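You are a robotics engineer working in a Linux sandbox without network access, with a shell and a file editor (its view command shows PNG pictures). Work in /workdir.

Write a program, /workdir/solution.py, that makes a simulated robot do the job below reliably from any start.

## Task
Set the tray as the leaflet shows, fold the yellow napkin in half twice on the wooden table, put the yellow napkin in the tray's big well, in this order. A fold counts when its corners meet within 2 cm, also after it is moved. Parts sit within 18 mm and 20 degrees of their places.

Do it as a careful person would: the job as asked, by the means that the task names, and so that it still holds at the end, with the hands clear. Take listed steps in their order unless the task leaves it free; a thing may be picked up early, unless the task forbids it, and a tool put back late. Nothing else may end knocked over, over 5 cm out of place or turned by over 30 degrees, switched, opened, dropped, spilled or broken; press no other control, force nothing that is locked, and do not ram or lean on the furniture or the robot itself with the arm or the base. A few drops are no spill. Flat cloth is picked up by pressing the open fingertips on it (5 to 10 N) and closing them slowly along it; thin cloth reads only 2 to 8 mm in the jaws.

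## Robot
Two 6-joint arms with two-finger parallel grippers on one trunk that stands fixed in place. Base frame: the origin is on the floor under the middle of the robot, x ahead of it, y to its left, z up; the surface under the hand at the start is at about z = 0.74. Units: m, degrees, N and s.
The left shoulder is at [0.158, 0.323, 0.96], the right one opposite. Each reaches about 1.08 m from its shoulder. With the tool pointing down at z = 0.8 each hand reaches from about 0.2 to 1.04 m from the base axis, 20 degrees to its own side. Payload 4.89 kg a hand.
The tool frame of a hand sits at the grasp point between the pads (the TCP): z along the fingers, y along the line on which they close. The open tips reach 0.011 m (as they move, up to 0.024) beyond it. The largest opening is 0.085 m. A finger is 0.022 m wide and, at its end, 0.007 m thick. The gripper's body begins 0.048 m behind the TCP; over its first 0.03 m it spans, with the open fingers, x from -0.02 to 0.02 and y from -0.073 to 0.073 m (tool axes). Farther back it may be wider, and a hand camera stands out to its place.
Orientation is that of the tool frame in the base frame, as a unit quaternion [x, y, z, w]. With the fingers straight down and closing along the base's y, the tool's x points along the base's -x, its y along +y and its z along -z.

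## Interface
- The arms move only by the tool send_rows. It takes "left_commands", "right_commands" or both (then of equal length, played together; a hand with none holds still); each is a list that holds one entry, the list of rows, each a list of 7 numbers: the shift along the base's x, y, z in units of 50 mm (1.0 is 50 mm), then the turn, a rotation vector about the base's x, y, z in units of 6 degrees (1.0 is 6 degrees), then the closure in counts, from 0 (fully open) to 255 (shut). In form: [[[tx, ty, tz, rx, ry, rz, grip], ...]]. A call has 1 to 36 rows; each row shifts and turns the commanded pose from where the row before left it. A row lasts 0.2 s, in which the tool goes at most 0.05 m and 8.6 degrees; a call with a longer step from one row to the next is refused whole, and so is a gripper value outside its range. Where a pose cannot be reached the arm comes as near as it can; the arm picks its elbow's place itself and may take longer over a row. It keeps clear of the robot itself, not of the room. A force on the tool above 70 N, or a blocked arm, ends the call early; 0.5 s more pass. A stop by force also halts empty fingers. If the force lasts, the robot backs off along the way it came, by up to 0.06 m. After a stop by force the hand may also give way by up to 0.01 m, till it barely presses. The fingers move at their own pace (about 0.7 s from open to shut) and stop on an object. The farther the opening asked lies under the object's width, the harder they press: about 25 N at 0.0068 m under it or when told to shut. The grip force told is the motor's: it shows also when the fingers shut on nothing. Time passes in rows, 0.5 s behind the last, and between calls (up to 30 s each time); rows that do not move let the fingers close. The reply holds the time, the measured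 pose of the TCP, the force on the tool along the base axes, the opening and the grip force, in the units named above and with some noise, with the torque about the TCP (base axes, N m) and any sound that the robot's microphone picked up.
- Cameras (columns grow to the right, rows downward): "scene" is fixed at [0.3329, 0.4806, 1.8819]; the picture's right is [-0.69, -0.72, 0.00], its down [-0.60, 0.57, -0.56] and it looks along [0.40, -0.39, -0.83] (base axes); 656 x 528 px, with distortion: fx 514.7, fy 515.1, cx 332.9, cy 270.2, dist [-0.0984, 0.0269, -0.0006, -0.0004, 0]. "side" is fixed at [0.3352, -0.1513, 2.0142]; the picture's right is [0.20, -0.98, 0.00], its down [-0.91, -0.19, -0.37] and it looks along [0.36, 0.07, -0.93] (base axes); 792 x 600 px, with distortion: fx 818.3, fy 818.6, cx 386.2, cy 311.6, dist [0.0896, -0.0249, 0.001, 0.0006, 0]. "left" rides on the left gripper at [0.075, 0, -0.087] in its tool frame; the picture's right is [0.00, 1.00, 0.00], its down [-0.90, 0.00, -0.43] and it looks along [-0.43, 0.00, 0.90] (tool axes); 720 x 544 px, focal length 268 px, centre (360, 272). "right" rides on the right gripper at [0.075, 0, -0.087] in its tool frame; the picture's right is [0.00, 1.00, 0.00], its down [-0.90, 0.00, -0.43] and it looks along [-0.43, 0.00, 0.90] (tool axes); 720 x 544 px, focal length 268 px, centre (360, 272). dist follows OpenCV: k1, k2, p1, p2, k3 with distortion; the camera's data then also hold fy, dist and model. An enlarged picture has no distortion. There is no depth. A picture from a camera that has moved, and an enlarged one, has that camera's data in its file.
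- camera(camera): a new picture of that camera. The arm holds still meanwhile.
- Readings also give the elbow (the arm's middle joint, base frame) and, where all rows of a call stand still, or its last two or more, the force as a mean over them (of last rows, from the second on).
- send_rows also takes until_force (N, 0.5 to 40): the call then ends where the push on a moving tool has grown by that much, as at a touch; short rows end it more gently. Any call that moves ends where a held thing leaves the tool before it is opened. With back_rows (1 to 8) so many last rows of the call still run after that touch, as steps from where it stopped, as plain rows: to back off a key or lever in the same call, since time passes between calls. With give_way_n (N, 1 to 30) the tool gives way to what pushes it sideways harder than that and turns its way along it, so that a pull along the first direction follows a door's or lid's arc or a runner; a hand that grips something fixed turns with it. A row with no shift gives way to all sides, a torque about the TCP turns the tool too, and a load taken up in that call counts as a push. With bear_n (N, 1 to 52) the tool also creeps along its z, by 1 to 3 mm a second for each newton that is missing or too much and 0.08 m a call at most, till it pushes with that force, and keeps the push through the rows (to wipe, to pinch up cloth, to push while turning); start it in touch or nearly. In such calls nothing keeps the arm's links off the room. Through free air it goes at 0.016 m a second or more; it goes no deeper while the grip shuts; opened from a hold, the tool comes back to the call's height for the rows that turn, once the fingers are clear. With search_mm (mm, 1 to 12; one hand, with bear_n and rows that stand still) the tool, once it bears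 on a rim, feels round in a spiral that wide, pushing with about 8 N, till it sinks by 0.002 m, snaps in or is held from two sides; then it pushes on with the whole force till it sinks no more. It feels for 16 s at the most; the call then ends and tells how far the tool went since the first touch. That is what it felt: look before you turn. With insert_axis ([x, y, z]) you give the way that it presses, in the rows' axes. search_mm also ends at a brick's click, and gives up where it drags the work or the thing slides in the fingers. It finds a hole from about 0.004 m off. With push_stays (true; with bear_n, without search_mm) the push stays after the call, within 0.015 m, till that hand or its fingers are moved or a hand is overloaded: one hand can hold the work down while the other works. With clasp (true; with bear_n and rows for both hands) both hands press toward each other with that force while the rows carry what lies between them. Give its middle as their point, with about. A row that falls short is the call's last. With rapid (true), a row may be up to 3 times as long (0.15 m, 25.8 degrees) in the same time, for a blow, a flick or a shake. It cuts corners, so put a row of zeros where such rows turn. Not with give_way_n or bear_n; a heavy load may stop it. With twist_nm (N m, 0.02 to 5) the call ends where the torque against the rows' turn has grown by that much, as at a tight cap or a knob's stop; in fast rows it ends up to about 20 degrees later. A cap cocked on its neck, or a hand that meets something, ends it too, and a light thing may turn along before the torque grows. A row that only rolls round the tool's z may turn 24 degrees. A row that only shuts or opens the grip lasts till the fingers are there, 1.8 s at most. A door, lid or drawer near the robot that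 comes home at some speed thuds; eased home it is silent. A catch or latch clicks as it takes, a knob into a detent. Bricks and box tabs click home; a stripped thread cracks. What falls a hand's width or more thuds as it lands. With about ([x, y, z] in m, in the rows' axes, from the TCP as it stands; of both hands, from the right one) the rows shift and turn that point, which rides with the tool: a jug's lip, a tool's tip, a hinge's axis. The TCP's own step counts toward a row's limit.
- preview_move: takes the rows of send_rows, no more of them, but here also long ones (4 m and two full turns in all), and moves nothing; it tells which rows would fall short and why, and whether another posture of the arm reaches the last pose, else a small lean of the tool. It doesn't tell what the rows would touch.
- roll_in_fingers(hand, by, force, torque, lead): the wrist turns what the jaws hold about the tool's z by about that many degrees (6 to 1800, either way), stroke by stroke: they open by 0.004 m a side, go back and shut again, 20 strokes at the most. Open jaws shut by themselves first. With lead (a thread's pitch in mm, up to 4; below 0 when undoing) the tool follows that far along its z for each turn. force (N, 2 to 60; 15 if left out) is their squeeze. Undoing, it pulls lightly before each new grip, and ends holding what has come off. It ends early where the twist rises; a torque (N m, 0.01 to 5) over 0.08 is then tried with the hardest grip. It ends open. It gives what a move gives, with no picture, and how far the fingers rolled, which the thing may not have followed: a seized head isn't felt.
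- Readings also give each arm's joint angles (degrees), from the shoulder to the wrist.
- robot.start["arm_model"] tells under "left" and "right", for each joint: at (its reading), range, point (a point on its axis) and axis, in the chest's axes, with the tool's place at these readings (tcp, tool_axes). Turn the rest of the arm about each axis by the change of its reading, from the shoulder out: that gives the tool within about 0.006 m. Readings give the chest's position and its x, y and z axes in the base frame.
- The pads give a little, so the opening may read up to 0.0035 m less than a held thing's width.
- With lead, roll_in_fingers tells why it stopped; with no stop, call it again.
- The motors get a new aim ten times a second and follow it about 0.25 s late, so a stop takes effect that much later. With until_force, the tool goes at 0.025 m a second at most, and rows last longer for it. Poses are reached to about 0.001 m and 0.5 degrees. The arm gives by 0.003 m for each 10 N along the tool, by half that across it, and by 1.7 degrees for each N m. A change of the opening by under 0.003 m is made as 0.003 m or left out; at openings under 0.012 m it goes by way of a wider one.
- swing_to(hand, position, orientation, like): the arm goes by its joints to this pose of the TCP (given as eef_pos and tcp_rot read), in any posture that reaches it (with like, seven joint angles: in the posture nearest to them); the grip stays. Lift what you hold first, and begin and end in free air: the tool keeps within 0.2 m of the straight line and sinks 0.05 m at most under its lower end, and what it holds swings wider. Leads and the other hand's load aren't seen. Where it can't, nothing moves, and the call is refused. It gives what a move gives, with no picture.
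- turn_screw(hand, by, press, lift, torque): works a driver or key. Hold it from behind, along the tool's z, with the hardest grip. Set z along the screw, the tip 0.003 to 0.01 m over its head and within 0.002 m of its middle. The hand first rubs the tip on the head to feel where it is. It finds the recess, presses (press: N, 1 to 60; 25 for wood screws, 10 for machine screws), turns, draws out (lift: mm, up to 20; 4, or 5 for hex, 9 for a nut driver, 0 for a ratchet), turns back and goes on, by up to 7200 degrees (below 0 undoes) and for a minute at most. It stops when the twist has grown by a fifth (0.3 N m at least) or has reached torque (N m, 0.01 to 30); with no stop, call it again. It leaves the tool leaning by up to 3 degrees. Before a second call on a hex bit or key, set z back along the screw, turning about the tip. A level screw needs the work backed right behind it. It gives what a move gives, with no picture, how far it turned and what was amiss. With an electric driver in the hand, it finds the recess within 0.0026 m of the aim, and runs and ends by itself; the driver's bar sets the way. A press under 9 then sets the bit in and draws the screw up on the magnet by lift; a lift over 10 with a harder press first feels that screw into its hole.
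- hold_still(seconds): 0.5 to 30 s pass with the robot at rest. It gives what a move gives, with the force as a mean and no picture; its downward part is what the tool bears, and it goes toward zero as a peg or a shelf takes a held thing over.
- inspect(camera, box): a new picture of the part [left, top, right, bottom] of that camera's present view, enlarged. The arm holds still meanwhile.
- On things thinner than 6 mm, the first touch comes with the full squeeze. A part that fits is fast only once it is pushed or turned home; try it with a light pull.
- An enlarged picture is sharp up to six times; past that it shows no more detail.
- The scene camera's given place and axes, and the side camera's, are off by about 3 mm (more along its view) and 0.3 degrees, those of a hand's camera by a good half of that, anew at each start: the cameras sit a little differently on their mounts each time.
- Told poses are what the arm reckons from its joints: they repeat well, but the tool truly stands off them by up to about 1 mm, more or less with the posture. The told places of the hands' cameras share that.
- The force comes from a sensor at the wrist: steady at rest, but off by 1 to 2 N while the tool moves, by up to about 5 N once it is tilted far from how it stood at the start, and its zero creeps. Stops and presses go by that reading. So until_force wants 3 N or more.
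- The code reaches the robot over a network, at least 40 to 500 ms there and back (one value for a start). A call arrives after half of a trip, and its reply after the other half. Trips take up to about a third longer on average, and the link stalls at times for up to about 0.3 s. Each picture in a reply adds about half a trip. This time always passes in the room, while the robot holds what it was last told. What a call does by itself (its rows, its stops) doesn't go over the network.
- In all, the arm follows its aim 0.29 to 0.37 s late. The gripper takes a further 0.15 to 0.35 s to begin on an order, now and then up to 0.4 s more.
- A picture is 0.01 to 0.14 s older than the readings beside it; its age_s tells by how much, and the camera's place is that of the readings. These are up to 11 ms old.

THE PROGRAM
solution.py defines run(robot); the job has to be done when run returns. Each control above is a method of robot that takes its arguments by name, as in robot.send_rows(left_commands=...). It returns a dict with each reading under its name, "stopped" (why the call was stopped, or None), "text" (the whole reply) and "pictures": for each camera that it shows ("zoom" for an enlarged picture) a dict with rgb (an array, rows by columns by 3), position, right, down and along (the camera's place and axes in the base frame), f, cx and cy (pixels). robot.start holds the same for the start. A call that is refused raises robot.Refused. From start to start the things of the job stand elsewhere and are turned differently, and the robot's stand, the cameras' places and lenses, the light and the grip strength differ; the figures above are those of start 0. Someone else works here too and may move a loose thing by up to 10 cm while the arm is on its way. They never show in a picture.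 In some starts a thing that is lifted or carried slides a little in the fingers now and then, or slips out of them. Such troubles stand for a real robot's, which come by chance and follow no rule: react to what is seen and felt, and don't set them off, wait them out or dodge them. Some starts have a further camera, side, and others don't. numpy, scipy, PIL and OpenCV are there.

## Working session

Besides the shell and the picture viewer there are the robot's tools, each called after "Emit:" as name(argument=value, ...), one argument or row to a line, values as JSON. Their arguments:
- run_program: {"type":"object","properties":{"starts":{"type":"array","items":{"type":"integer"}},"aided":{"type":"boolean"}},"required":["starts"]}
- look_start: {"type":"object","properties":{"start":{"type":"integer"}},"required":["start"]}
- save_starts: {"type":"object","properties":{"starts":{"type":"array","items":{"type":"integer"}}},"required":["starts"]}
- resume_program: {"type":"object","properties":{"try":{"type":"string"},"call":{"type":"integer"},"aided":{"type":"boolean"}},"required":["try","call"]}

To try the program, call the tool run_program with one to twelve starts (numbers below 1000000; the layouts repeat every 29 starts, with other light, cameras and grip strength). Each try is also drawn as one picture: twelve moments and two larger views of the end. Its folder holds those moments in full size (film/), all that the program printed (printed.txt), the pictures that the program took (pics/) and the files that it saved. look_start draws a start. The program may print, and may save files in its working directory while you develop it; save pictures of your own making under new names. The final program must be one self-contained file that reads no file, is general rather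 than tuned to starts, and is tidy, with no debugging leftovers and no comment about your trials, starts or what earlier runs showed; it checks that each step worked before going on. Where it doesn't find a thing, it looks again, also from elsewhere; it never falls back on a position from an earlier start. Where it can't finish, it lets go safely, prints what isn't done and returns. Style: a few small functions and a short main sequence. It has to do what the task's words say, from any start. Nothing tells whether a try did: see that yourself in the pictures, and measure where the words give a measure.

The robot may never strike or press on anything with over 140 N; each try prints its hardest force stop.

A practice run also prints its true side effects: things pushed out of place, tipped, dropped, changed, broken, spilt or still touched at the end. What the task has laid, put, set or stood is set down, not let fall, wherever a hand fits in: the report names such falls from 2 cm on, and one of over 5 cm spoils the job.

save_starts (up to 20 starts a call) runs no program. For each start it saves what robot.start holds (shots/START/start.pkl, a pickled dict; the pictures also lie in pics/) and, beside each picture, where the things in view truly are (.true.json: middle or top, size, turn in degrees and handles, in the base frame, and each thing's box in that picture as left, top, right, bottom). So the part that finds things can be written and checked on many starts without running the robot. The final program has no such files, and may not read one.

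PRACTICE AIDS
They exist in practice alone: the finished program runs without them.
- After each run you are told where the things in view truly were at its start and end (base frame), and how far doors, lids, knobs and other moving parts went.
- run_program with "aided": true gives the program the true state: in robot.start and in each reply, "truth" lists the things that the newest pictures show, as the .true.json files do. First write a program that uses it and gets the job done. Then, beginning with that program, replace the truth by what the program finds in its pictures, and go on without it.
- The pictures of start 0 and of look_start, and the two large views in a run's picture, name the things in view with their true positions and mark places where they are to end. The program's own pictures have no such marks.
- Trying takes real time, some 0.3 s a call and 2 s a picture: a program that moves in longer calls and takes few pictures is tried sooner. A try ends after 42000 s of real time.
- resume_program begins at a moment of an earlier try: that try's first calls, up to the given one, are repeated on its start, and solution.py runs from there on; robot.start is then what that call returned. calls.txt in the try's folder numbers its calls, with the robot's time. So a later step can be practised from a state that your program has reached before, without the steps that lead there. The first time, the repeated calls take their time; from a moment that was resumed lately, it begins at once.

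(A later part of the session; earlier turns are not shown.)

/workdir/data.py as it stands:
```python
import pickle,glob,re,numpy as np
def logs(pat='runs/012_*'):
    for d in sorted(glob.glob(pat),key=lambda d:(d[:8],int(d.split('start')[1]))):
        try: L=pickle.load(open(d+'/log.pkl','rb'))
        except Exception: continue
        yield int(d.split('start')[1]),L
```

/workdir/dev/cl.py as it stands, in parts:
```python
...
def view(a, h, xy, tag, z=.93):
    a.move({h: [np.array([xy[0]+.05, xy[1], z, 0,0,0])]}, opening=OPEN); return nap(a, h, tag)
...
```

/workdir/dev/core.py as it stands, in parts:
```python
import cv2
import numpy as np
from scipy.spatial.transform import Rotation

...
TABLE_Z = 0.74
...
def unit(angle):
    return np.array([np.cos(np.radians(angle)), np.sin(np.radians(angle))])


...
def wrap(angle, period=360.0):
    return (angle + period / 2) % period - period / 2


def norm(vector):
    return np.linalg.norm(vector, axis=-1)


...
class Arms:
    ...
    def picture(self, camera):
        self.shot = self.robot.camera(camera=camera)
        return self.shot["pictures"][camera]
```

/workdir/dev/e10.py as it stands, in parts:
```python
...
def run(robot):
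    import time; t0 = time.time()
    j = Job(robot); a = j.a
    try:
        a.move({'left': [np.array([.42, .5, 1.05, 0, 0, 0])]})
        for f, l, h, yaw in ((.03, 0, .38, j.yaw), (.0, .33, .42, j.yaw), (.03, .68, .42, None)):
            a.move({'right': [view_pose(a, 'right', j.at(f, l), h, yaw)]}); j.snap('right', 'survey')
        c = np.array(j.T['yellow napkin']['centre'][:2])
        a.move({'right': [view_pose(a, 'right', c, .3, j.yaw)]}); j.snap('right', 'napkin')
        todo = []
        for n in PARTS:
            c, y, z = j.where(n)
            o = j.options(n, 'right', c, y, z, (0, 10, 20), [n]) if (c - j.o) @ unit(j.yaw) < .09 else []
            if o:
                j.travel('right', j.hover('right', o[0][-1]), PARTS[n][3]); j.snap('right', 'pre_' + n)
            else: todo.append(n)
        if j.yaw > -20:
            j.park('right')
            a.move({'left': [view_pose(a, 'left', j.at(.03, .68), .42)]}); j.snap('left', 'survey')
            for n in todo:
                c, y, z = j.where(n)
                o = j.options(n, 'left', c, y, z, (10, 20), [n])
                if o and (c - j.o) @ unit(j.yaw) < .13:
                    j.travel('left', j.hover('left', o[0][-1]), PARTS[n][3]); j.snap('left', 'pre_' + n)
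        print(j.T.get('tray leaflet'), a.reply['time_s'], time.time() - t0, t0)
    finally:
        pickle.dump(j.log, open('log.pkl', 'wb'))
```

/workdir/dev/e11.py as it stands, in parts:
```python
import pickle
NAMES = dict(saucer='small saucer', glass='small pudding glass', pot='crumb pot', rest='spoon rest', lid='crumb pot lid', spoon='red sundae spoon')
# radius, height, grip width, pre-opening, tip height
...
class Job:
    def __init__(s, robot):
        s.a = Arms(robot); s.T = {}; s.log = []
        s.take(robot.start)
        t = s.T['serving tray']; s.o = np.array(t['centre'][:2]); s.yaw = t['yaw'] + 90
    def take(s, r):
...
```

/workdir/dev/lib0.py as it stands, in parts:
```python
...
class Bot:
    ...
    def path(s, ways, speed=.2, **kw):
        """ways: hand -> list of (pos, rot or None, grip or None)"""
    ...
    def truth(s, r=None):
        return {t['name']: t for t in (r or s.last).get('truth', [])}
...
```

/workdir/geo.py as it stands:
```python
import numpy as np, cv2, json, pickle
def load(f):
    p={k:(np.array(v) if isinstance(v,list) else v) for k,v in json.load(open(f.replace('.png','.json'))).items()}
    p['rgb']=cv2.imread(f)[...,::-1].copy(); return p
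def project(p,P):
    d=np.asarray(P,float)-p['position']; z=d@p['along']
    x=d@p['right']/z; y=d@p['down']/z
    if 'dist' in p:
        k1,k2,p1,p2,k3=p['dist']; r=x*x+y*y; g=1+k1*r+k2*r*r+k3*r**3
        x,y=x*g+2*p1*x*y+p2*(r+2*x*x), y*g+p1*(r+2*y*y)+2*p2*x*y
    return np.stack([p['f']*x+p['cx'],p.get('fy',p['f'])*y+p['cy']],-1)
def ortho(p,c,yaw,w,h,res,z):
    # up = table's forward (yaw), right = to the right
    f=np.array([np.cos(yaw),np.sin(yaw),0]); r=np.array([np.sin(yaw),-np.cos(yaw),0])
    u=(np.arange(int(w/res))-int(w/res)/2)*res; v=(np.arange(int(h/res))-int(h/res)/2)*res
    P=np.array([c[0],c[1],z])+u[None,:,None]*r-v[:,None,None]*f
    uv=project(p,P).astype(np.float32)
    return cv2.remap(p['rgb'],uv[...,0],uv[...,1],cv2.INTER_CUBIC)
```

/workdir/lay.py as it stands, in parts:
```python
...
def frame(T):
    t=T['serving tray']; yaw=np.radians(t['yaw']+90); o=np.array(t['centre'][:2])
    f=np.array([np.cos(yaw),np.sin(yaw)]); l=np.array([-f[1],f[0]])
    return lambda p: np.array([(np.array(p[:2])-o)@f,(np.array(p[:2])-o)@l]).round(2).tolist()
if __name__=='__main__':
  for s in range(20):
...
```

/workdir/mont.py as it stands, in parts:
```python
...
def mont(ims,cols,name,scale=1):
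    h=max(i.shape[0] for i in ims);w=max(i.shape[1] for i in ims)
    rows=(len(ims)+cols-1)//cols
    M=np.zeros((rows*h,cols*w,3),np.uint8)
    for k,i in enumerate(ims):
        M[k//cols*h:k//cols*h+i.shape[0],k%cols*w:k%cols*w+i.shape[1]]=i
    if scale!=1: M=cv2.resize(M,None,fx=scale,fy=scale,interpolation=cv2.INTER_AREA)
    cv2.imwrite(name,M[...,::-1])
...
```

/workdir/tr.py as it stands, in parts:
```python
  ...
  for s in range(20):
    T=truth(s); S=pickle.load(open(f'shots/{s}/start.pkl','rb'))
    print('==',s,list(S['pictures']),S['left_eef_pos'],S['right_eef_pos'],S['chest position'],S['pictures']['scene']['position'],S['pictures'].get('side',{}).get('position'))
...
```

View /tmp/a.png

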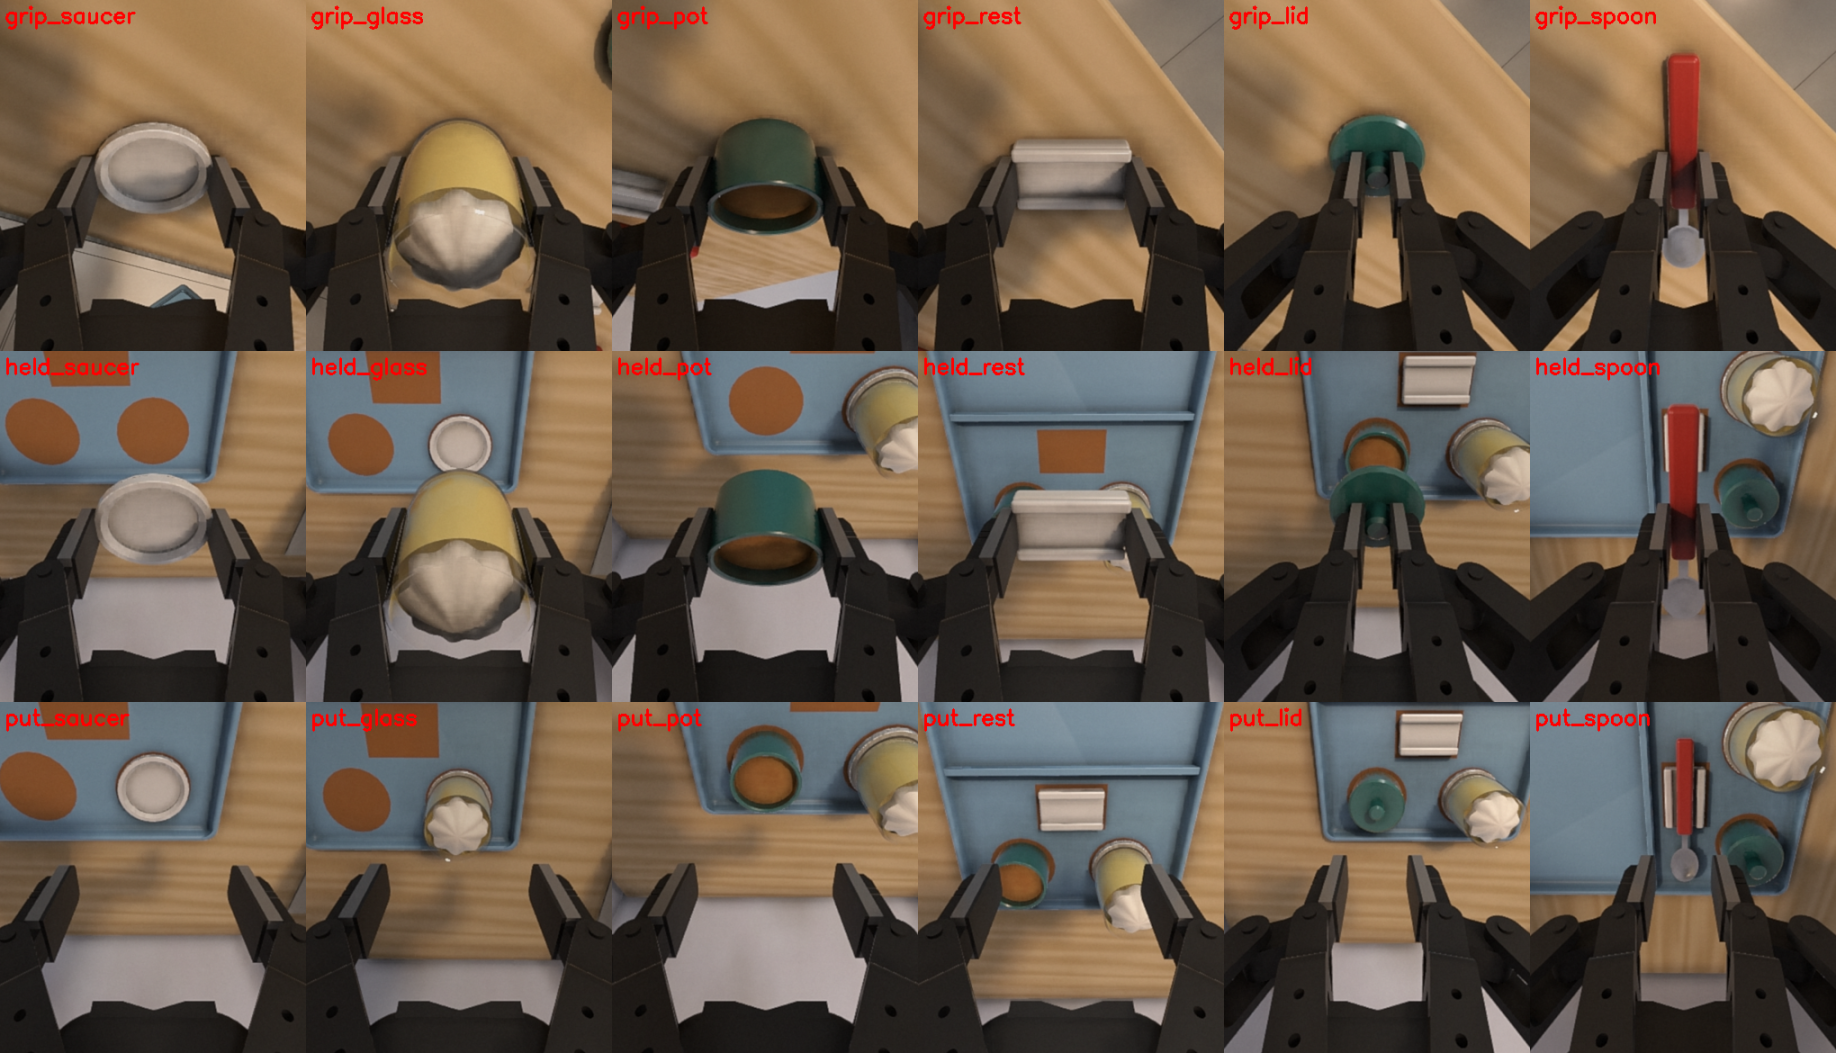

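```bash
cd /workdir; cat > dev/vis.py <<'E'


def ramp(value, low, high):
    return np.clip((value - low) / (high - low), 0.0, 1.0)


def grid(middle, half, step):
    """Points of a square grid round middle."""
    steps = np.arange(-round(half / step), round(half / step) + 1) * step
    return np.stack(np.meshgrid(steps, steps), -1).reshape(-1, 2) + middle


def lifted(xy, z):
    return np.concatenate([xy, np.broadcast_to(z, np.shape(xy)[:-1])[..., None]], -1)


class View:
    """A hand camera's picture as maps of colours, which are judged against the table's wood."""

    def __init__(self, picture):
        self.place = np.array(picture["position"])
        self.axes = np.array([picture["right"], picture["down"], picture["along"]])
        self.focal, self.centre = picture["f"], np.array([picture["cx"], picture["cy"]])
        log = np.log(cv2.GaussianBlur(picture["rgb"].astype(np.float32), (0, 0), 0.7) + 4)
        red, yellow, light = log[..., 0] - log[..., 1], log[..., 1] - log[..., 2], log[..., 1]
        wood = np.array([0.23, 0.36])
        for spread in (0.12, 0.08, 0.06, 0.05, 0.05):
            like = (np.hypot(1.5 * (red - wood[0]), yellow - wood[1]) < spread) & (light > 4.2)
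            if like.sum() > 500:
                wood = np.array([np.median(red[like]), np.median(yellow[like])])
        red, yellow = red - wood[0], yellow - wood[1]
        light = light - (np.median(light[like]) if like.any() else 5.0)
        fingers = (light < -0.75) & (np.hypot(red + 0.15, yellow + 0.27) < 0.2)
        fingers[:295] = False
        self.maps = maps = {"seen": 1.0 - cv2.dilate(fingers.astype(np.uint8), np.ones((7, 7))),
                            "wood": ramp(np.hypot(1.5 * red, yellow), 0.16, 0.1),
                            "white": ramp(yellow, -0.08, -0.18) * ramp(red, -0.3, -0.22) * ramp(red, 0.03, -0.04),
                            "yellow": ramp(yellow - 2 * red, 0.06, 0.16) * ramp(red, -0.22, -0.15) * ramp(yellow, -0.1, 0.0),
                            "green": ramp(red, -0.15, -0.28) * ramp(yellow - red, 0.0, 0.1),
                            "orange": ramp(red, 0.08, 0.16) * ramp(yellow, 0.03, 0.13),
                            "red": ramp(red - yellow, 0.25, 0.5),
                            "blue": ramp(red, -0.24, -0.32) * ramp(yellow, -0.3, -0.38),
                            "cloth": ramp(yellow - 2.5 * red, 0.02, 0.11) * ramp(red, -0.25, -0.2) * ramp(yellow, -0.33, -0.27),
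                            "checks": ramp(yellow, 0.3, 0.45) * ramp(red, 0.2, 0.15)}
        maps["plain"] = 1 - maps["yellow"]
        maps["pudding"] = np.maximum(maps["yellow"], maps["white"])
        maps["crumbs"] = np.maximum(maps["green"], maps["orange"])

    def at(self, colour, points):
        """The colour's share (0 to 1) where these points of the room show; 0 outside the picture."""
        rays = (points - self.place) @ self.axes.T
        pixels = rays[..., :2] / np.maximum(rays[..., 2:], 1e-3) * self.focal + self.centre
        return map_coordinates(self.maps[colour], [pixels[..., 1], pixels[..., 0]], order=1)


def circle(radius, z, middle=(0.0, 0.0), count=28):
    """An outline: rows of x, y, z and the outward normal."""
    normals = unit(np.arange(count) * 360 / count).T
    return np.c_[radius * normals + middle, np.full(count, z), normals]


def oblong(length, width, z):
    rows = []
    for side, (out, span) in enumerate([(length, width), (width, length)] * 2):
        normal, count = unit(90 * side), max(3, round(20 * span / (length + width)))
        rows += [[*(normal * out / 2 + unit(90 * side + 90) * span * t), z, *normal]
                 for t in np.linspace(-0.38, 0.38, count)]
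    return np.array(rows)


@dataclass
class Shape:
    """How a thing looks: its outlines at some heights, its colour, and spots of a known colour."""
    outlines: list
    colour: str
    marks: list
    yaws: tuple = (0.0,)

    def score(self, view, places, foot, margin):
        """How well the thing would match the view at each place (x, y, yaw), from 0 to 1."""
        turn = np.exp(1j * np.radians(places[:, 2:]))

        def turned(xy):
            points = (xy[:, 0] + 1j * xy[:, 1]) * turn
            return np.stack([points.real, points.imag], -1)

        normals = turned(self.outlines[0][:, 3:])
        shadows = np.array([(turned(o[:, :2]) + places[:, None, :2] - view.place[:2])
                            * ((view.place[2] - foot) / (view.place[2] - foot - o[:, 2:3])) for o in self.outlines])
        widest = (shadows * normals).sum(-1).argmax(0)
        edge = np.take_along_axis(shadows, widest[None, ..., None], 0)[0] + view.place[:2]
        inner, outer = lifted(edge - margin * normals, foot), lifted(edge + margin * normals, foot)
        seen = view.at("seen", inner) * view.at("seen", outer)
        contrast = (view.at(self.colour, inner) - view.at(self.colour, outer)) * seen
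        score = contrast.sum(1) / np.maximum(seen.sum(1), 0.5 * seen.shape[1])
        for spots, colour, share in self.marks:
            spots = lifted(turned(spots[:, :2]) + places[:, None, :2], foot + spots[:, 2])
            seen = view.at("seen", spots)
            found = ((view.at(colour, spots) * seen).sum(1) + 0.5 * share) / (seen.sum(1) + 0.5)
            score *= 0.2 + 0.8 * ramp(found, max(0.0, share - 0.3), share)
        return score

    def refine(self, view, place, foot=TABLE_Z, steps=(0.003, 0.0015, 0.0007)):
        """The best match near this place, and its score."""
        pixel = norm(view.place - [*place[:2], foot]) / view.focal
        for step in steps:
            turns = (0,) if len(self.yaws) == 1 else (0, -1, 1, -2, 2)
            places = np.concatenate([lifted(grid(place[:2], 3 * step, step), place[2] + 1000 * step * t) for t in turns])
            scores = self.score(view, places, foot, max(step, 0.0015, 1.5 * pixel))
            best = scores > scores.max() - 0.004
            place = places[best].mean(0)
        return place, scores.max()

    def find(self, view, points, foot=TABLE_Z):
        """The best match among these points, and its score."""
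        spots, colour, _ = self.marks[0]
        points = points[view.at(colour, lifted(points, foot + spots[0, 2])) > 0.5]
        if not len(points):
            return None, 0.0
        places = np.concatenate([lifted(points, float(yaw)) for yaw in self.yaws])
        scores = np.concatenate([self.score(view, chunk, foot, 0.005) for chunk in np.array_split(places, 1 + len(places) // 4000)])
        return max((self.refine(view, places[k], foot) for k in np.argsort(-scores)[:3]), key=lambda match: match[1])


ALL_ROUND = tuple(range(0, 360, 10))
MATS = Shape([np.r_[oblong(0.043, 0.063, 0), circle(0.032, 0, (0.063, 0.05)), circle(0.032, 0, (0.063, -0.05))]], "orange",
             [(circle(0.01, 0), "orange", 0.8), (circle(0.06, 0, (-0.14, 0)), "blue", 0.5)], ALL_ROUND)
BOARD = oblong(0.193, 0.42, 0) + [0.0815, 0, 0, 0, 0]
BOARD[:, 2] = (BOARD[:, 0] + 0.015) * 0.265 / 0.193
LEAFLET = Shape([BOARD[BOARD[:, 0] < 0.11]], "white", [(oblong(0.01, 0.38, 0.02), "white", 0.7), (oblong(0.01, 0.38, 0) - [0.03, 0, 0, 0, 0], "wood", 0.6)], ALL_ROUND)
SHAPES = {
    "saucer": Shape([circle(0.03, 0.008), circle(0.028, 0.002)], "white", [(circle(0.015, 0.005), "white", 0.8), (circle(0.033, 0.005), "plain", 0.9)]),
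    "glass": Shape([circle(0.024, 0.0), circle(0.025, 0.052)], "pudding", [(circle(0.012, 0.058), "white", 0.8), (circle(0.02, 0.008), "yellow", 0.3)]),
    "pot": Shape([circle(0.027, 0.035), circle(0.025, 0.002)], "crumbs", [(circle(0.008, 0.032), "orange", 0.6), (circle(0.025, 0.035), "green", 0.4)]),
    "rest": Shape([oblong(0.056, 0.036, 0.012), oblong(0.056, 0.036, 0.002)], "white", [(circle(0.01, 0.007), "white", 0.8), (oblong(0.064, 0.044, 0.007), "plain", 0.9)], ALL_ROUND[:18]),
    "lid": Shape([circle(0.027, 0.004)], "green", [(circle(0.012, 0.005), "green", 0.8)]),
    "spoon": Shape([oblong(0.085, 0.013, 0.011), oblong(0.085, 0.013, 0.002)], "red", [(oblong(0.05, 0.002, 0.008), "red", 0.8), (oblong(0.024, 0.008, 0.005) + [0.08, 0, 0, 0, 0], "white", 0.5)], ALL_ROUND),
}
E
python3 - <<'E'
s=open('/workdir/dev/core.py').read()
s=s.replace("import cv2\nimport numpy as np\n","from dataclasses import dataclass\n\nimport cv2\nimport numpy as np\nfrom scipy.ndimage import map_coordinates\n")
open('/workdir/dev/core.py','w').write(s)
E
cat > tv.py <<'E'
exec(open('dev/core.py').read()+open('dev/vis.py').read())
from data import *; from tr import truth
import time
N=dict(saucer='small saucer', glass='small pudding glass', pot='crumb pot', rest='spoon rest', lid='crumb pot lid', spoon='red sundae spoon')
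def tplace(t,n):
    c=np.array(t['centre'][:2])
    if n=='spoon': c=c-.028*unit(t['yaw'])
    return np.array([*c,t['yaw']])
def err(p,q,n):
    if p is None: return 'none'
    return f"{norm(p[:2]-q[:2])*1000:.0f}"+(f"/{wrap(p[2]-q[2],180 if n=='rest' else 360):.0f}" if n in('rest','spoon','tray','leaf') else '')
if __name__=='__main__':
  for s,L in logs():
    T=truth(s); t=T['serving tray']; yaw=t['yaw']+90; o=np.array(t['centre'][:2]); t0=time.time()
    for l in L:
        for t in l['truth']: T.setdefault(t['name'],t)
    V=[View(l['pic']) for l in L if l['tag']=='survey']
    G=grid(np.zeros(2),.9,.005); G=G[(G[:,0]>-.2)&(G[:,0]<.34)&(G[:,1]>.12)&(G[:,1]<.89)]; G=o+G[:,:1]*unit(yaw)+G[:,1:]*unit(yaw+90)
    p,sc=MATS.find(V[0],grid(o,.3,.008),.745); out=[f"{s}: tray {err(p,np.array([*(o+.067*unit(yaw)),yaw]),'tray')} {sc:.2f}"]
    t=T['tray leaflet']; q=np.array([*(t['centre'][:2]-.0815*unit(t['yaw']+90)),t['yaw']+90])
    LEAFLET.yaws=tuple(yaw+np.arange(-30,31,5)); p,sc=LEAFLET.find(V[1],G[::3]); out.append(f"leaf {err(p,q,'leaf')} {sc:.2f}")
    for n in N:
        q=tplace(T[N[n]],n); R=[SHAPES[n].find(v,G) for v in V[1:]]
        out.append(n+' '+' '.join(f"{err(p,q,n)}({sc*100:.0f})" for p,sc in R))
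    print(' | '.join(out),round(time.time()-t0))
E
python3 tv.py
```

```text
1: tray 2/-1 0.51 | leaf 7/0 0.85 | saucer 3(100) 1(98) 1(99) | glass 4(82) 406(13) 4(75) | pot 5(78) 2(58) 1(79) | rest 1/0(97) 3/-0(99) 1/1(100) | lid 2(100) 3(100) 1(100) | spoon 2/1(96) 1/-0(98) 2/-1(97) 5
2: tray 5/0 0.42 | leaf 46/0 0.82 | saucer 0(94) 2(90) 4(89) | glass 3(65) 0(69) 9(70) | pot 1(85) 2(46) 6(75) | rest 2/-1(98) 2/0(98) 6/-0(100) | lid 1(93) 2(95) 9(100) | spoon 0/1(96) 1/0(87) 3/0(100) 5
4: tray 3/-1 0.48 | leaf 4/-0 0.82 | saucer 3(100) 1(100) 2(98) | glass 4(87) 4(75) 3(47) | pot 308(0) 3(57) 535(0) | rest 2/-1(84) 2/-1(98) 2/0(99) | lid 2(100) 2(100) 1(95) | spoon 5/-1(96) 3/0(90) 2/-1(95) 5
5: tray 4/0 0.47 | leaf 5/0 0.80 | saucer 2(98) 4(97) 4(99) | glass 6(82) 384(14) 219(11) | pot 2(56) 3(60) 3(59) | rest 1/1(93) 3/-1(100) 3/-0(100) | lid 2(100) 2(100) 2(100) | spoon 1/-1(93) 4/-1(92) 2/1(99) 5
6: tray 6/0 0.46 | leaf 5/0 0.91 | saucer 3(100) 5(100) 1(89) | glass 480(16) 8(72) 5(58) | pot 4(60) 4(64) 2(55) | rest 4/0(97) 5/-1(100) 1/0(100) | lid 3(100) 5(100) 1(100) | spoon 3/-0(96) 3/-0(92) 3/1(97) 5
7: tray 1/0 0.58 | leaf 44/0 0.79 | saucer 2(97) 4(98) 114(57) | glass 5(81) 7(28) 2(68) | pot 3(87) 3(53) 4(60) | rest 1/-0(99) 4/-1(99) 8/0(82) | lid 135(17) 1(100) 1(99) | spoon 2/-0(98) 2/-1(99) 24/-26(12) 6
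8: tray 5/0 0.51 | leaf 8/-0 0.88 | saucer 7(100) 4(100) 2(94) | glass 3(88) 4(72) 5(48) | pot 6(79) 4(63) 2(58) | rest 5/-1(96) 3/0(100) 1/0(99) | lid 5(100) 5(98) 2(100) | spoon 9/1(96) 7/1(95) 3/0(98) 5
9: tray 2/0 0.66 | leaf 34/0 0.82 | saucer 4(98) 3(99) 5(79) | glass 9(77) 426(15) 10(81) | pot 4(86) 4(61) 4(69) | rest 4/-1(90) 3/0(99) 4/0(100) | lid 5(100) 3(100) 5(98) | spoon 7/0(97) 4/1(92) 3/1(95) 5
11: tray 3/-0 0.45 | leaf 36/-1 0.78 | saucer 3(81) 3(97) 3(95) | glass 9(89) 3(46) 270(23) | pot 3(81) 5(52) 0(47) | rest 436/-20(67) 402/-17(76) 4/0(90) | lid 6(100) 4(99) 1(100) | spoon 6/-2(100) 5/-1(97) 1/0(100) 5
12: tray 3/-0 0.57 | leaf 69/-0 0.76 | saucer 3(96) 4(100) | glass 5(67) 95(13) | pot 3(70) 3(94) | rest 2/-0(100) 3/-0(100) | lid 3(100) 2(100) | spoon 2/0(99) 3/-0(99) 3
14: tray 1/0 0.47 | leaf 5/0 0.85 | saucer 2(100) 0(100) 4(100) | glass 4(85) 4(71) 5(53) | pot 2(84) 2(74) 4(85) | rest 1/1(100) 2/0(100) 4/0(100) | lid 0(100) 2(97) 4(71) | spoon 2/1(92) 2/1(93) 5/1(98) 6
18: tray 1/-2 0.51 | leaf 47/0 0.81 | saucer 2(100) 2(100) | glass 7(84) 186(8) | pot 3(86) 1(38) | rest 2/-0(99) 1/0(100) | lid 2(99) 2(100) | spoon 2/-0(95) 2/1(98) 3
```

```bash
cd /workdir; mkdir -p src; cat > src/1_arms.py <<'E'
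"""Sets the dessert tray as its leaflet shows, folds the napkin twice and lays it in the big well."""
from dataclasses import dataclass
from itertools import product

import cv2
import numpy as np
from scipy.ndimage import map_coordinates
from scipy.spatial.transform import Rotation

HANDS = ("left", "right")
TABLE_Z = 0.74
FLOOR_Z = 0.745
OPEN = 0.085


class Trouble(Exception):
    """A step that cannot be finished."""


# ---------------------------------------------------------------- geometry
# A place is [x, y, yaw]. A hand's pose is [x, y, z, yaw, lean x, lean y]: it looks toward yaw,
# closes across it, and its fingers point away from straight down by the lean vector (degrees).

def unit(angle):
    return np.stack([np.cos(np.radians(angle)), np.sin(np.radians(angle))], -1)


def bearing(vector):
    return float(np.degrees(np.arctan2(vector[1], vector[0])))


def wrap(angle, period=360.0):
    return (angle + period / 2) % period - period / 2


def norm(vector):
    return np.linalg.norm(vector, axis=-1)


def ramp(value, low, high):
    return np.clip((value - low) / (high - low), 0.0, 1.0)


def lifted(xy, z):
    return np.concatenate([xy, np.broadcast_to(z, np.shape(xy)[:-1])[..., None]], -1)


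def grid(middle, half, step):
    steps = np.arange(-round(half / step), round(half / step) + 1) * step
    return np.stack(np.meshgrid(steps, steps), -1).reshape(-1, 2) + middle[:2]


def from_frame(place, points):
    """Points given as (ahead, left) of a place, in the base frame."""
    return place[:2] + np.asarray(points) @ unit(place[2] + np.array([0, 90]))


def to_frame(place, points):
    return (np.asarray(points)[..., :2] - place[:2]) @ unit(place[2] + np.array([0, 90])).T


def rotation(pose):
    lean = Rotation.from_rotvec([pose[5], -pose[4], 0.0], degrees=True)
    return lean * Rotation.from_euler("z", pose[3], degrees=True) * Rotation.from_quat([0, 1, 0, 0])


def shifted(pose, dz=0.0, dxy=(0.0, 0.0)):
    return pose + np.array([*dxy, dz, 0.0, 0.0, 0.0])


def tip_length(width):
    """How far the fingertips reach beyond the TCP at this opening."""
    return np.sqrt(0.057 ** 2 - (width / 2 - 0.0055) ** 2) - 0.0325


def tip_pose(xy, z, yaw, lean, width):
    """The pose that has the fingertips round xy with their lowest corner at height z."""
    pose = np.array([*xy, z, yaw, *lean], float)
    x, y, along = rotation(pose).as_matrix().T
    pose[:2] -= (tip_length(width) - 0.005) * along[:2]
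    pose[2] += -tip_length(width) * along[2] + 0.011 * abs(x[2]) + (width / 2 + 0.007) * abs(y[2])
    return pose


def hand_balls(pose, width):
    """Balls (centres, radii) that cover the fingers, the gripper, its camera and the wrist."""
    tip = tip_length(width)
    balls = [(0, 0, -0.085, 0.04), (0, 0, -0.13, 0.045), (0, 0, -0.18, 0.05), (0, 0, -0.24, 0.06), (0.08, 0, -0.095, 0.03)]
    for side in (1, -1):
        balls += [(0, side * (width / 2 + 0.002), tip - 0.008, 0.011), (0, side * (width / 2 + 0.008), tip - 0.035, 0.015),
                  (0, side * (width / 4 + 0.032), -0.04, 0.018), (0, side * 0.053, -0.065, 0.02)]
    balls = np.array(balls)
    return pose[:3] + rotation(pose).apply(balls[:, :3]), balls[:, 3]


# ---------------------------------------------------------------- arms

class Arms:
    """Moves the two arms and keeps their newest readings."""

    def __init__(self, robot):
        self.robot, self.reply = robot, robot.start
        chest = np.array(robot.start["chest position"])
        self.base = {"left": chest + [0.06, 0.42, 0], "right": chest + [0.06, -0.42, 0]}
        self.opening = {hand: self.width(hand) for hand in HANDS}

    def width(self, hand):
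        return self.reply[hand + "_gripper_width"]

    def outward(self, hand, xy):
        return bearing(xy[:2] - self.base[hand][:2])

    def pose(self, hand):
        place, turn = self.reply[hand + "_eef_pos"], Rotation.from_quat(self.reply[hand + "_tcp_rot"])
        along = turn.apply([0, 0, 1])
        lean = along[:2] / max(norm(along[:2]), 1e-9) * np.degrees(np.arccos(np.clip(-along[2], -1, 1)))
        spin = Rotation.from_rotvec([-lean[1], lean[0], 0.0], degrees=True) * turn
        return np.array([*place, bearing(spin.apply([-1, 0, 0])), *lean])

    def _posture(self, hand, pose):
        """The arm's bearing, and its stretch from the shoulder to the first wrist joint."""
        along = rotation(pose).apply([0, 0, 1])
        wrist = pose[:3] - 0.242 * along - self.base[hand]
        aside = np.degrees(np.arcsin(min(1.0, 0.134 / norm(wrist[:2]))))
        pan = bearing(wrist) + (aside if hand == "left" else -aside)
        link = np.array([-along[2], along[:2] @ unit(pan)])
        return pan, norm([wrist[:2] @ unit(pan), wrist[2]] - 0.1 * link / norm(link))

    def reaches(self, hand, pose):
        pan, stretch = self._posture(hand, pose)
        return 0.25 < stretch < 0.806 and abs(wrap(pose[3] - pan)) < 160

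    def within_reach(self, hand, pose):
        """The pose, drawn toward the shoulder as far as the arm needs it."""
        for _ in range(4):
            excess = self._posture(hand, pose)[1] - 0.809
            if excess <= 0:
                break
            pose = shifted(pose, 0, -excess * unit(self.outward(hand, pose)))
        return pose

    def _unwound(self, hand, pose):
        pan = self._posture(hand, pose)[0]
        return np.array([*pose[:3], pan + wrap(pose[3] - pan), *pose[4:]])

    def send(self, rows, **options):
        """Plays rows of (shift, turn, opening) for each hand; returns why they were stopped, or None."""
        for first in range(0, len(next(iter(rows.values()))), 36):
            commands = {hand + "_commands": [[[*map(float, shift / 0.05), *map(float, turn / 6),
                                               float(np.clip(255 * (1 - width / OPEN), 0, 255))]
                                              for shift, turn, width in steps[first:first + 36]]] for hand, steps in rows.items()}
            self.reply = self.robot.send_rows(**commands, **options)
            if self.reply["stopped"]:
                break
        return self.reply["stopped"]

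    def move(self, ways, speed=0.2, opening=None, **options):
        """Takes each hand through its list of poses, the hands in step; returns why it was stopped, or None."""
        if opening is not None:
            self.opening.update({hand: opening for hand in ways})
        ways = {hand: np.array([self._unwound(hand, pose) for pose in [self.pose(hand), *(self.within_reach(hand, p) for p in way)]])
                for hand, way in ways.items()}
        legs = np.abs([np.diff(way, axis=0) for way in ways.values()])
        need = np.maximum(norm(legs[..., :3]) / (0.2 * speed), (legs[..., 3] + norm(legs[..., 4:])) / 8).max(0)
        marks = np.concatenate([[0], np.cumsum(np.maximum(np.ceil(need), 1))])
        rows = {}
        for hand, way in ways.items():
            poses = np.array([np.interp(np.arange(marks[-1] + 1), marks, column) for column in way.T]).T
            poses = [poses[0], *(self.within_reach(hand, pose) for pose in poses[1:])]
            rows[hand] = [(b[:3] - a[:3], (rotation(b) * rotation(a).inv()).as_rotvec(degrees=True), self.opening[hand])
                          for a, b in zip(poses, poses[1:])]
        stopped = self.send(rows, **options)
        if not stopped and any(norm(self.pose(hand)[:3] - way[-1, :3]) > 0.012 for hand, way in ways.items()):
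            return "the arm fell short"
        return stopped

    def go(self, ways, speed=0.2, opening=None):
        """A move through free air, which has to arrive."""
        stopped = self.move(ways, speed, opening)
        if stopped:
            raise Trouble(stopped)

    def jaws(self, hands, width, shift=(0.0, 0.0), steps=1, **options):
        """Brings the fingers to this opening while the hands shift by so much."""
        self.opening.update({hand: width for hand in hands})
        return self.send({hand: [(np.array([*shift, 0.0]) / steps, np.zeros(3), w)
                                 for w in np.linspace(self.width(hand), width, steps + 1)[1:]] for hand in hands}, **options)

    def view(self, hand):
        return View(self.robot.camera(camera=hand)["pictures"][hand])

    def view_pose(self, hand, xy, height, yaw=None):
        """A pose whose camera, this high over the table, has xy in the clear part of its picture."""
        yaw = self.outward(hand, xy) if yaw is None else yaw
        for pitch in range(0, 35, 5):
            pose = np.array([0, 0, 0, yaw, *(pitch * unit(yaw))], float)
            camera = [*(xy - height * np.tan(np.radians(pitch + 5)) * unit(yaw)), TABLE_Z + height]
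            pose[:3] = camera - rotation(pose).apply([0.075, 0, -0.087])
            if self.reaches(hand, pose):
                break
        return pose
E
cat > src/2_sight.py <<'E'


# ---------------------------------------------------------------- sight

class View:
    """A hand camera's picture as maps of colours, which are judged against the table's wood."""

    def __init__(self, picture):
        self.place = np.array(picture["position"])
        self.axes = np.array([picture["right"], picture["down"], picture["along"]])
        self.focal, self.centre = picture["f"], np.array([picture["cx"], picture["cy"]])
        log = np.log(cv2.GaussianBlur(picture["rgb"].astype(np.float32), (0, 0), 0.7) + 4)
        red, yellow, light = log[..., 0] - log[..., 1], log[..., 1] - log[..., 2], log[..., 1]
        wood = np.array([0.23, 0.36, 5.0])
        for spread in (0.12, 0.08, 0.06, 0.05, 0.05):
            like = (np.hypot(1.5 * (red - wood[0]), yellow - wood[1]) < spread) & (light > 4.2)
            if like.sum() > 500:
                wood = np.median([red[like], yellow[like], light[like]], axis=1)
        red, yellow, light = red - wood[0], yellow - wood[1], light - wood[2]
        fingers = (light < -0.75) & (np.hypot(red + 0.15, yellow + 0.27) < 0.2)
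        fingers[:295] = False
        self.maps = maps = {
            "seen": 1.0 - cv2.dilate(fingers.astype(np.uint8), np.ones((7, 7))),
            "wood": ramp(np.hypot(1.5 * red, yellow), 0.16, 0.1),
            "white": ramp(yellow, -0.08, -0.18) * ramp(red, -0.3, -0.22) * ramp(red, 0.03, -0.04),
            "yellow": ramp(yellow - 2 * red, 0.06, 0.16) * ramp(red, -0.22, -0.15) * ramp(yellow, -0.1, 0.0),
            "green": ramp(red, -0.15, -0.28) * ramp(yellow - red, 0.0, 0.1),
            "orange": ramp(red, 0.08, 0.16) * ramp(yellow, 0.03, 0.13),
            "red": ramp(red - yellow, 0.25, 0.5),
            "blue": ramp(red, -0.16, -0.26) * ramp(yellow, -0.22, -0.34),
            "cloth": ramp(yellow - 2.5 * red, 0.02, 0.11) * ramp(red, -0.25, -0.2) * ramp(yellow, -0.33, -0.27),
            "checks": ramp(yellow, 0.3, 0.45) * ramp(red, 0.2, 0.15)}
        maps["plain"] = 1 - maps["yellow"]
        maps["pudding"] = np.maximum(maps["yellow"], maps["white"])
        maps["crumbs"] = np.maximum(maps["green"], maps["orange"])

    def at(self, colour, points):
        """The colour's share (0 to 1) where these points of the room show; 0 outside the picture."""
        rays = (points - self.place) @ self.axes.T
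        pixels = rays[..., :2] / np.maximum(rays[..., 2:], 1e-3) * self.focal + self.centre
        return map_coordinates(self.maps[colour], [pixels[..., 1], pixels[..., 0]], order=1)

    def cast(self, xy, height, foot=TABLE_Z):
        """Where a point this high over the level foot seems to lie on that level."""
        return self.place[:2] + (xy - self.place[:2]) * (self.place[2] - foot) / (self.place[2] - foot - height)


def circle(radius, z, middle=(0.0, 0.0)):
    """An outline: rows of x, y, z and the outward normal."""
    normals = unit(np.arange(28) * 360 / 28)
    return np.c_[lifted(radius * normals + middle, z), normals]


def oblong(length, width, z, middle=(0.0, 0.0), slope=0.0):
    rows = []
    for side, (out, span) in enumerate([(length, width), (width, length)] * 2):
        for along in np.linspace(-0.42, 0.42, max(4, round(20 * span / (length + width)))):
            x, y = unit(90 * side) * out / 2 + unit(90 * side + 90) * span * along
            rows.append([x + middle[0], y + middle[1], z + slope * (x + length / 2), *unit(90 * side)])
    return np.array(rows)


@dataclass
class Shape:
    """How a thing looks: outlines at some heights, their colour, and spots with the least share of a colour."""
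    outlines: list
    colour: str
    marks: list
    good: float
    period: int = 0
    blur: float = 0.005

    def _score(self, view, places, foot, margin):
        """How well the thing would match the view at each place, from 0 to 1."""
        turn = np.exp(1j * np.radians(places[:, 2:]))

        def turned(xy):
            points = (xy[:, 0] + 1j * xy[:, 1]) * turn
            return np.stack([points.real, points.imag], -1)

        normals = turned(self.outlines[0][:, 3:])
        casts = np.array([view.cast(turned(o) + places[:, None, :2], o[:, 2:3], foot) for o in self.outlines])
        edge = np.take_along_axis(casts, (casts * normals).sum(-1).argmax(0)[None, ..., None], 0)[0]
        inner, outer = lifted(edge - margin * normals, foot), lifted(edge + margin * normals, foot)
        seen = view.at("seen", inner) * view.at("seen", outer)
        contrast = (view.at(self.colour, inner) - view.at(self.colour, outer)) * seen
        score = contrast.sum(1) / np.maximum(seen.sum(1), 0.5 * seen.shape[1])
        for spots, colour, share in self.marks:
            spots = lifted(turned(spots) + places[:, None, :2], foot + spots[:, 2])
            seen = view.at("seen", spots)
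            found = ((view.at(colour, spots) * seen).sum(1) + 0.5 * share) / (seen.sum(1) + 0.5)
            score *= 0.2 + 0.8 * ramp(found, max(0.0, share - 0.3), share)
        return score

    def score(self, views, places, foot, margin):
        chunks = np.array_split(places, 1 + len(places) // 3000)
        return np.concatenate([np.mean([self._score(view, chunk, foot, margin) for view in views], 0) for chunk in chunks])

    def refine(self, views, place, foot=TABLE_Z):
        """The best match near this place, and its score."""
        pixel = norm(views[0].place - [*place[:2], foot]) / views[0].focal
        swing = np.degrees(1 / norm(self.outlines[0][:, :2]).max()) * (np.arange(-2, 3) if self.period else np.zeros(1))
        for step in self.blur * np.array([0.6, 0.3, 0.15]):
            places = np.concatenate([lifted(grid(place, 3 * step, step), place[2] + step * turn) for turn in swing])
            scores = self.score(views, places, foot, max(step, 0.3 * self.blur, 1.5 * pixel))
            place = places[scores > scores.max() - 0.004].mean(0)
        return place, scores.max()

    def find(self, views, points, foot=TABLE_Z, yaws=None):
        """The best match among these points, and its score."""
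        spots, colour, _ = self.marks[0]
        points = points[np.max([view.at(colour, lifted(points, foot + spots[0, 2])) for view in views], 0) > 0.5]
        if not len(points):
            return None, 0.0
        yaws = np.arange(0.0, max(self.period, 1), 10) if yaws is None else yaws
        places = np.concatenate([lifted(points, yaw) for yaw in yaws])
        order = np.argsort(-self.score(views, places, foot, self.blur))
        return max((self.refine(views, places[k], foot) for k in order[:3]), key=lambda match: match[1])


@dataclass
class Part:
    """A part of the set: its look, its size, and how the fingers take it."""
    shape: Shape
    radius: float
    height: float
    width: float
    opening: float
    tips: float
    turns: tuple = tuple(range(0, 360, 15))
    ahead: float = 0.0


TRAY = Shape([oblong(0.36, 0.22, 0.012)], "blue", [(circle(0.03, 0), "blue", 0.3)], 0.5, 180, 0.012)
MATS = Shape([np.r_[oblong(0.043, 0.063, 0, (0.067, 0)), circle(0.032, 0, (0.13, 0.05)), circle(0.032, 0, (0.13, -0.05))]],
             "orange", [], 0.2, 360)
TABLE = Shape([oblong(0.575, 1.17, 0, (0.2875, 0))], "wood", [(circle(0.005, 0, (0.02, 0)), "seen", 0.01)], 0.3, 360, 0.015)
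LEAFLET = Shape([oblong(0.11, 0.42, 0, (0.055, 0), 1.37)], "white", [(circle(0.005, 0.02), "white", 0.01)], 0.25, 360, 0.012)
PARTS = {
    "glass": Part(Shape([circle(0.024, 0), circle(0.025, 0.052)], "pudding",
                        [(circle(0.012, 0.058), "white", 0.8), (circle(0.02, 0.008), "yellow", 0.3)], 0.4),
                  0.028, 0.068, 0.056, 0.08, 0.016),
    "saucer": Part(Shape([circle(0.03, 0.008), circle(0.028, 0.002)], "white",
                         [(circle(0.015, 0.005), "white", 0.8), (circle(0.033, 0.005), "plain", 0.9)], 0.65),
                   0.03, 0.009, 0.06, 0.08, 0.0015),
    "pot": Part(Shape([circle(0.027, 0.035), circle(0.025, 0.002)], "crumbs",
                      [(circle(0.008, 0.032), "orange", 0.6), (circle(0.025, 0.035), "green", 0.4)], 0.33),
                0.027, 0.035, 0.054, 0.078, 0.008),
    "rest": Part(Shape([oblong(0.056, 0.036, 0.012), oblong(0.056, 0.036, 0.002)], "white",
                       [(circle(0.01, 0.007), "white", 0.8), (oblong(0.064, 0.044, 0.007), "plain", 0.9)], 0.65, 180),
                 0.032, 0.013, 0.056, 0.076, 0.003, (90, -90)),
    "lid": Part(Shape([circle(0.027, 0.004)], "green", [(circle(0.012, 0.005), "green", 0.8)], 0.55),
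                0.027, 0.026, 0.015, 0.04, 0.014),
    "spoon": Part(Shape([oblong(0.085, 0.013, 0.011), oblong(0.085, 0.013, 0.002)], "red",
                        [(oblong(0.05, 0.002, 0.008), "red", 0.8), (oblong(0.024, 0.008, 0.005, (0.08, 0)), "white", 0.5)], 0.55, 360),
                  0.012, 0.012, 0.014, 0.034, 0.005, (0, 180), 0.016),
}
E
cat > tv.py <<'E'
exec(open('src/1_arms.py').read()+open('src/2_sight.py').read())
from data import *; from tr import truth
from geo import load
import time
N=dict(saucer='small saucer', glass='small pudding glass', pot='crumb pot', rest='spoon rest', lid='crumb pot lid', spoon='red sundae spoon')
def tplace(t,n):
    c=np.array(t['centre'][:2])
    if n=='spoon': c=c-.028*unit(t['yaw'])
    return np.array([*c,t['yaw']])
def err(p,q,n):
    if p is None: return 'none'
    return f"{norm(p[:2]-q[:2])*1000:.0f}"+(f"/{wrap(p[2]-q[2],180 if n in('rest','tray') else 360):.1f}" if n in('rest','spoon','tray','leaf') else '')
if __name__=='__main__':
  for s in range(20):
    T=truth(s); t=T['serving tray']; q=np.array([*t['centre'][:2],t['yaw']+90]); t0=time.time()
    v=View(pickle.load(open(f'shots/{s}/start.pkl','rb'))['pictures']['right'])
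    p,sc=TRAY.find([v],grid(v.place,.7,.015),FLOOR_Z); print(s,err(p,q,'tray'),round(sc,2),round(time.time()-t0,1),end=' | ')
  print()
  for s,L in logs():
    T=truth(s); t=T['serving tray']; q=np.array([*t['centre'][:2],t['yaw']+90]); t0=time.time()
    for l in L:
        for t in l['truth']: T.setdefault(t['name'],t)
    V=[View(l['pic']) for l in L if l['tag']=='survey']
    p,sc=TRAY.refine(V[:1],q+[.01,.01,2],FLOOR_Z); out=[f"{s}: tray {err(p,q,'tray')} {sc:.2f} mats {MATS.refine(V[:1],p,FLOOR_Z)[1]:.2f} {MATS.refine(V[:1],p+[0,0,180],FLOOR_Z)[1]:.2f}"]
    G=from_frame(q,grid(np.zeros(2),.9,.015)); l=to_frame(q,G)
    p,sc=TABLE.find(V[:3],G[(l[:,0]>-.35)&(l[:,0]<-.17)&(abs(l[:,1]-.2)<.3)],yaws=q[2]+np.arange(-6,7,2)); out.append(f"table {to_frame(q,p).round(3)} {p[2]-q[2]:.1f} {sc:.2f}")
    t=T['tray leaflet']; q2=np.array([*(t['centre'][:2]-.0965*unit(t['yaw']+90)),t['yaw']+90])
    p,sc=LEAFLET.find(V[:3],G[(l[:,0]>0)&(l[:,0]<.3)&(abs(l[:,1]-.35)<.4)],yaws=q[2]+np.arange(-20,21,4)); out.append(f"leaf {to_frame(q2,p).round(3)} {p[2]-q2[2]:.1f} {sc:.2f}")
    print(' | '.join(out),round(time.time()-t0))
E
python3 tv.py
```

```text
0 3/-0.3 1.0 0.2 | 1 5/0.0 0.84 0.1 | 2 5/0.0 0.99 0.1 | 3 1/-0.1 1.0 0.2 | 4 3/0.0 0.93 0.1 | 5 4/-0.2 1.0 0.2 | 6 2/-0.5 0.75 0.1 | 7 2/0.5 0.86 0.2 | 8 6/0.0 0.96 0.1 | 9 3/-0.2 1.0 0.2 | 10 4/0.3 0.99 0.2 | 11 6/-0.3 0.94 0.1 | 12 4/-0.2 1.0 0.2 | 13 60/-0.9 0.56 0.1 | 14 4/-0.3 0.99 0.2 | 15 92/-0.3 0.51 0.1 | 16 4/0.0 1.0 0.2 | 17 4/-0.3 0.99 0.2 | 18 3/-0.1 0.97 0.1 | 19 6/-0.4 0.99 0.2 | 
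1: tray 3/-0.0 0.99 mats 0.48 0.00 | table [-0.216  0.325] 0.0 0.45 | leaf [ 0.001 -0.006] -0.9 0.62 1
2: tray 2/-0.2 1.00 mats 0.41 0.00 | table [-0.215  0.322] 0.0 0.41 | leaf [ 0.001 -0.01 ] 0.0 0.59 1
4: tray 3/-0.0 1.00 mats 0.47 0.00 | table [-0.198  0.311] 1.7 0.33 | leaf [0.002 0.002] -0.1 0.67 1
5: tray 3/-0.2 1.00 mats 0.47 0.00 | table [-0.211  0.312] -0.0 0.30 | leaf [ 0.002 -0.006] -0.3 0.57 1
6: tray 1/-0.0 0.97 mats 0.45 0.00 | table [-0.211  0.329] -0.2 0.39 | leaf [0.005 0.005] 0.5 0.65 0
7: tray 1/-0.0 1.00 mats 0.56 0.00 | table [-0.21   0.327] 0.0 0.34 | leaf [ 0.003 -0.004] 0.3 0.59 1
8: tray 6/-0.0 1.00 mats 0.48 0.00 | table [-0.216  0.316] 0.1 0.50 | leaf [ 0.002 -0.006] 0.0 0.56 1
9: tray 2/0.0 1.00 mats 0.63 0.00 | table [-0.211  0.323] 0.2 0.32 | leaf [-0.001  0.008] 0.4 0.62 1
11: tray 3/-0.1 1.00 mats 0.44 0.00 | table [-0.211  0.325] -0.2 0.32 | leaf [ 0.001 -0.004] -0.4 0.44 1
12: tray 4/-0.1 1.00 mats 0.55 0.00 | table [-0.21  0.33] -0.2 0.34 | leaf [ 0.002 -0.01 ] 0.1 0.59 0
14: tray 3/-0.0 1.00 mats 0.46 0.00 | table [-0.205  0.334] -1.7 0.33 | leaf [-0.     0.002] 0.2 0.64 1
18: tray 3/0.1 1.00 mats 0.49 0.00 | table [-0.215  0.328] 0.4 0.35 | leaf [ 0.001 -0.005] 0.1 0.62 0
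```

```bash
cd /workdir; cat > /tmp/n.py <<'E'
import os; os.chdir('/workdir'); import sys; sys.path.insert(0,'.')
from tv import *; from mont import mont
ims=[]
for s,L in logs():
    if s not in (4,14,18,11): continue
    l=[l for l in L if l['tag']=='survey'][1]; v=View(l['pic']); ims.append(l['pic']['rgb'][:400])
    ims.append((np.stack([v.maps['wood']]*3,-1)*255).astype(np.uint8)[:400])
    l=[l for l in L if l['tag']=='napkin'][0]; v=View(l['pic']); ims.append(l['pic']['rgb'][:400])
    ims.append((np.stack([v.maps['cloth'],v.maps['cloth'],v.maps['checks']],-1)*255).astype(np.uint8)[:400])
mont(ims,4,'/tmp/a.png',.68)
E
python3 /tmp/n.py
```

```text
(no output)
```

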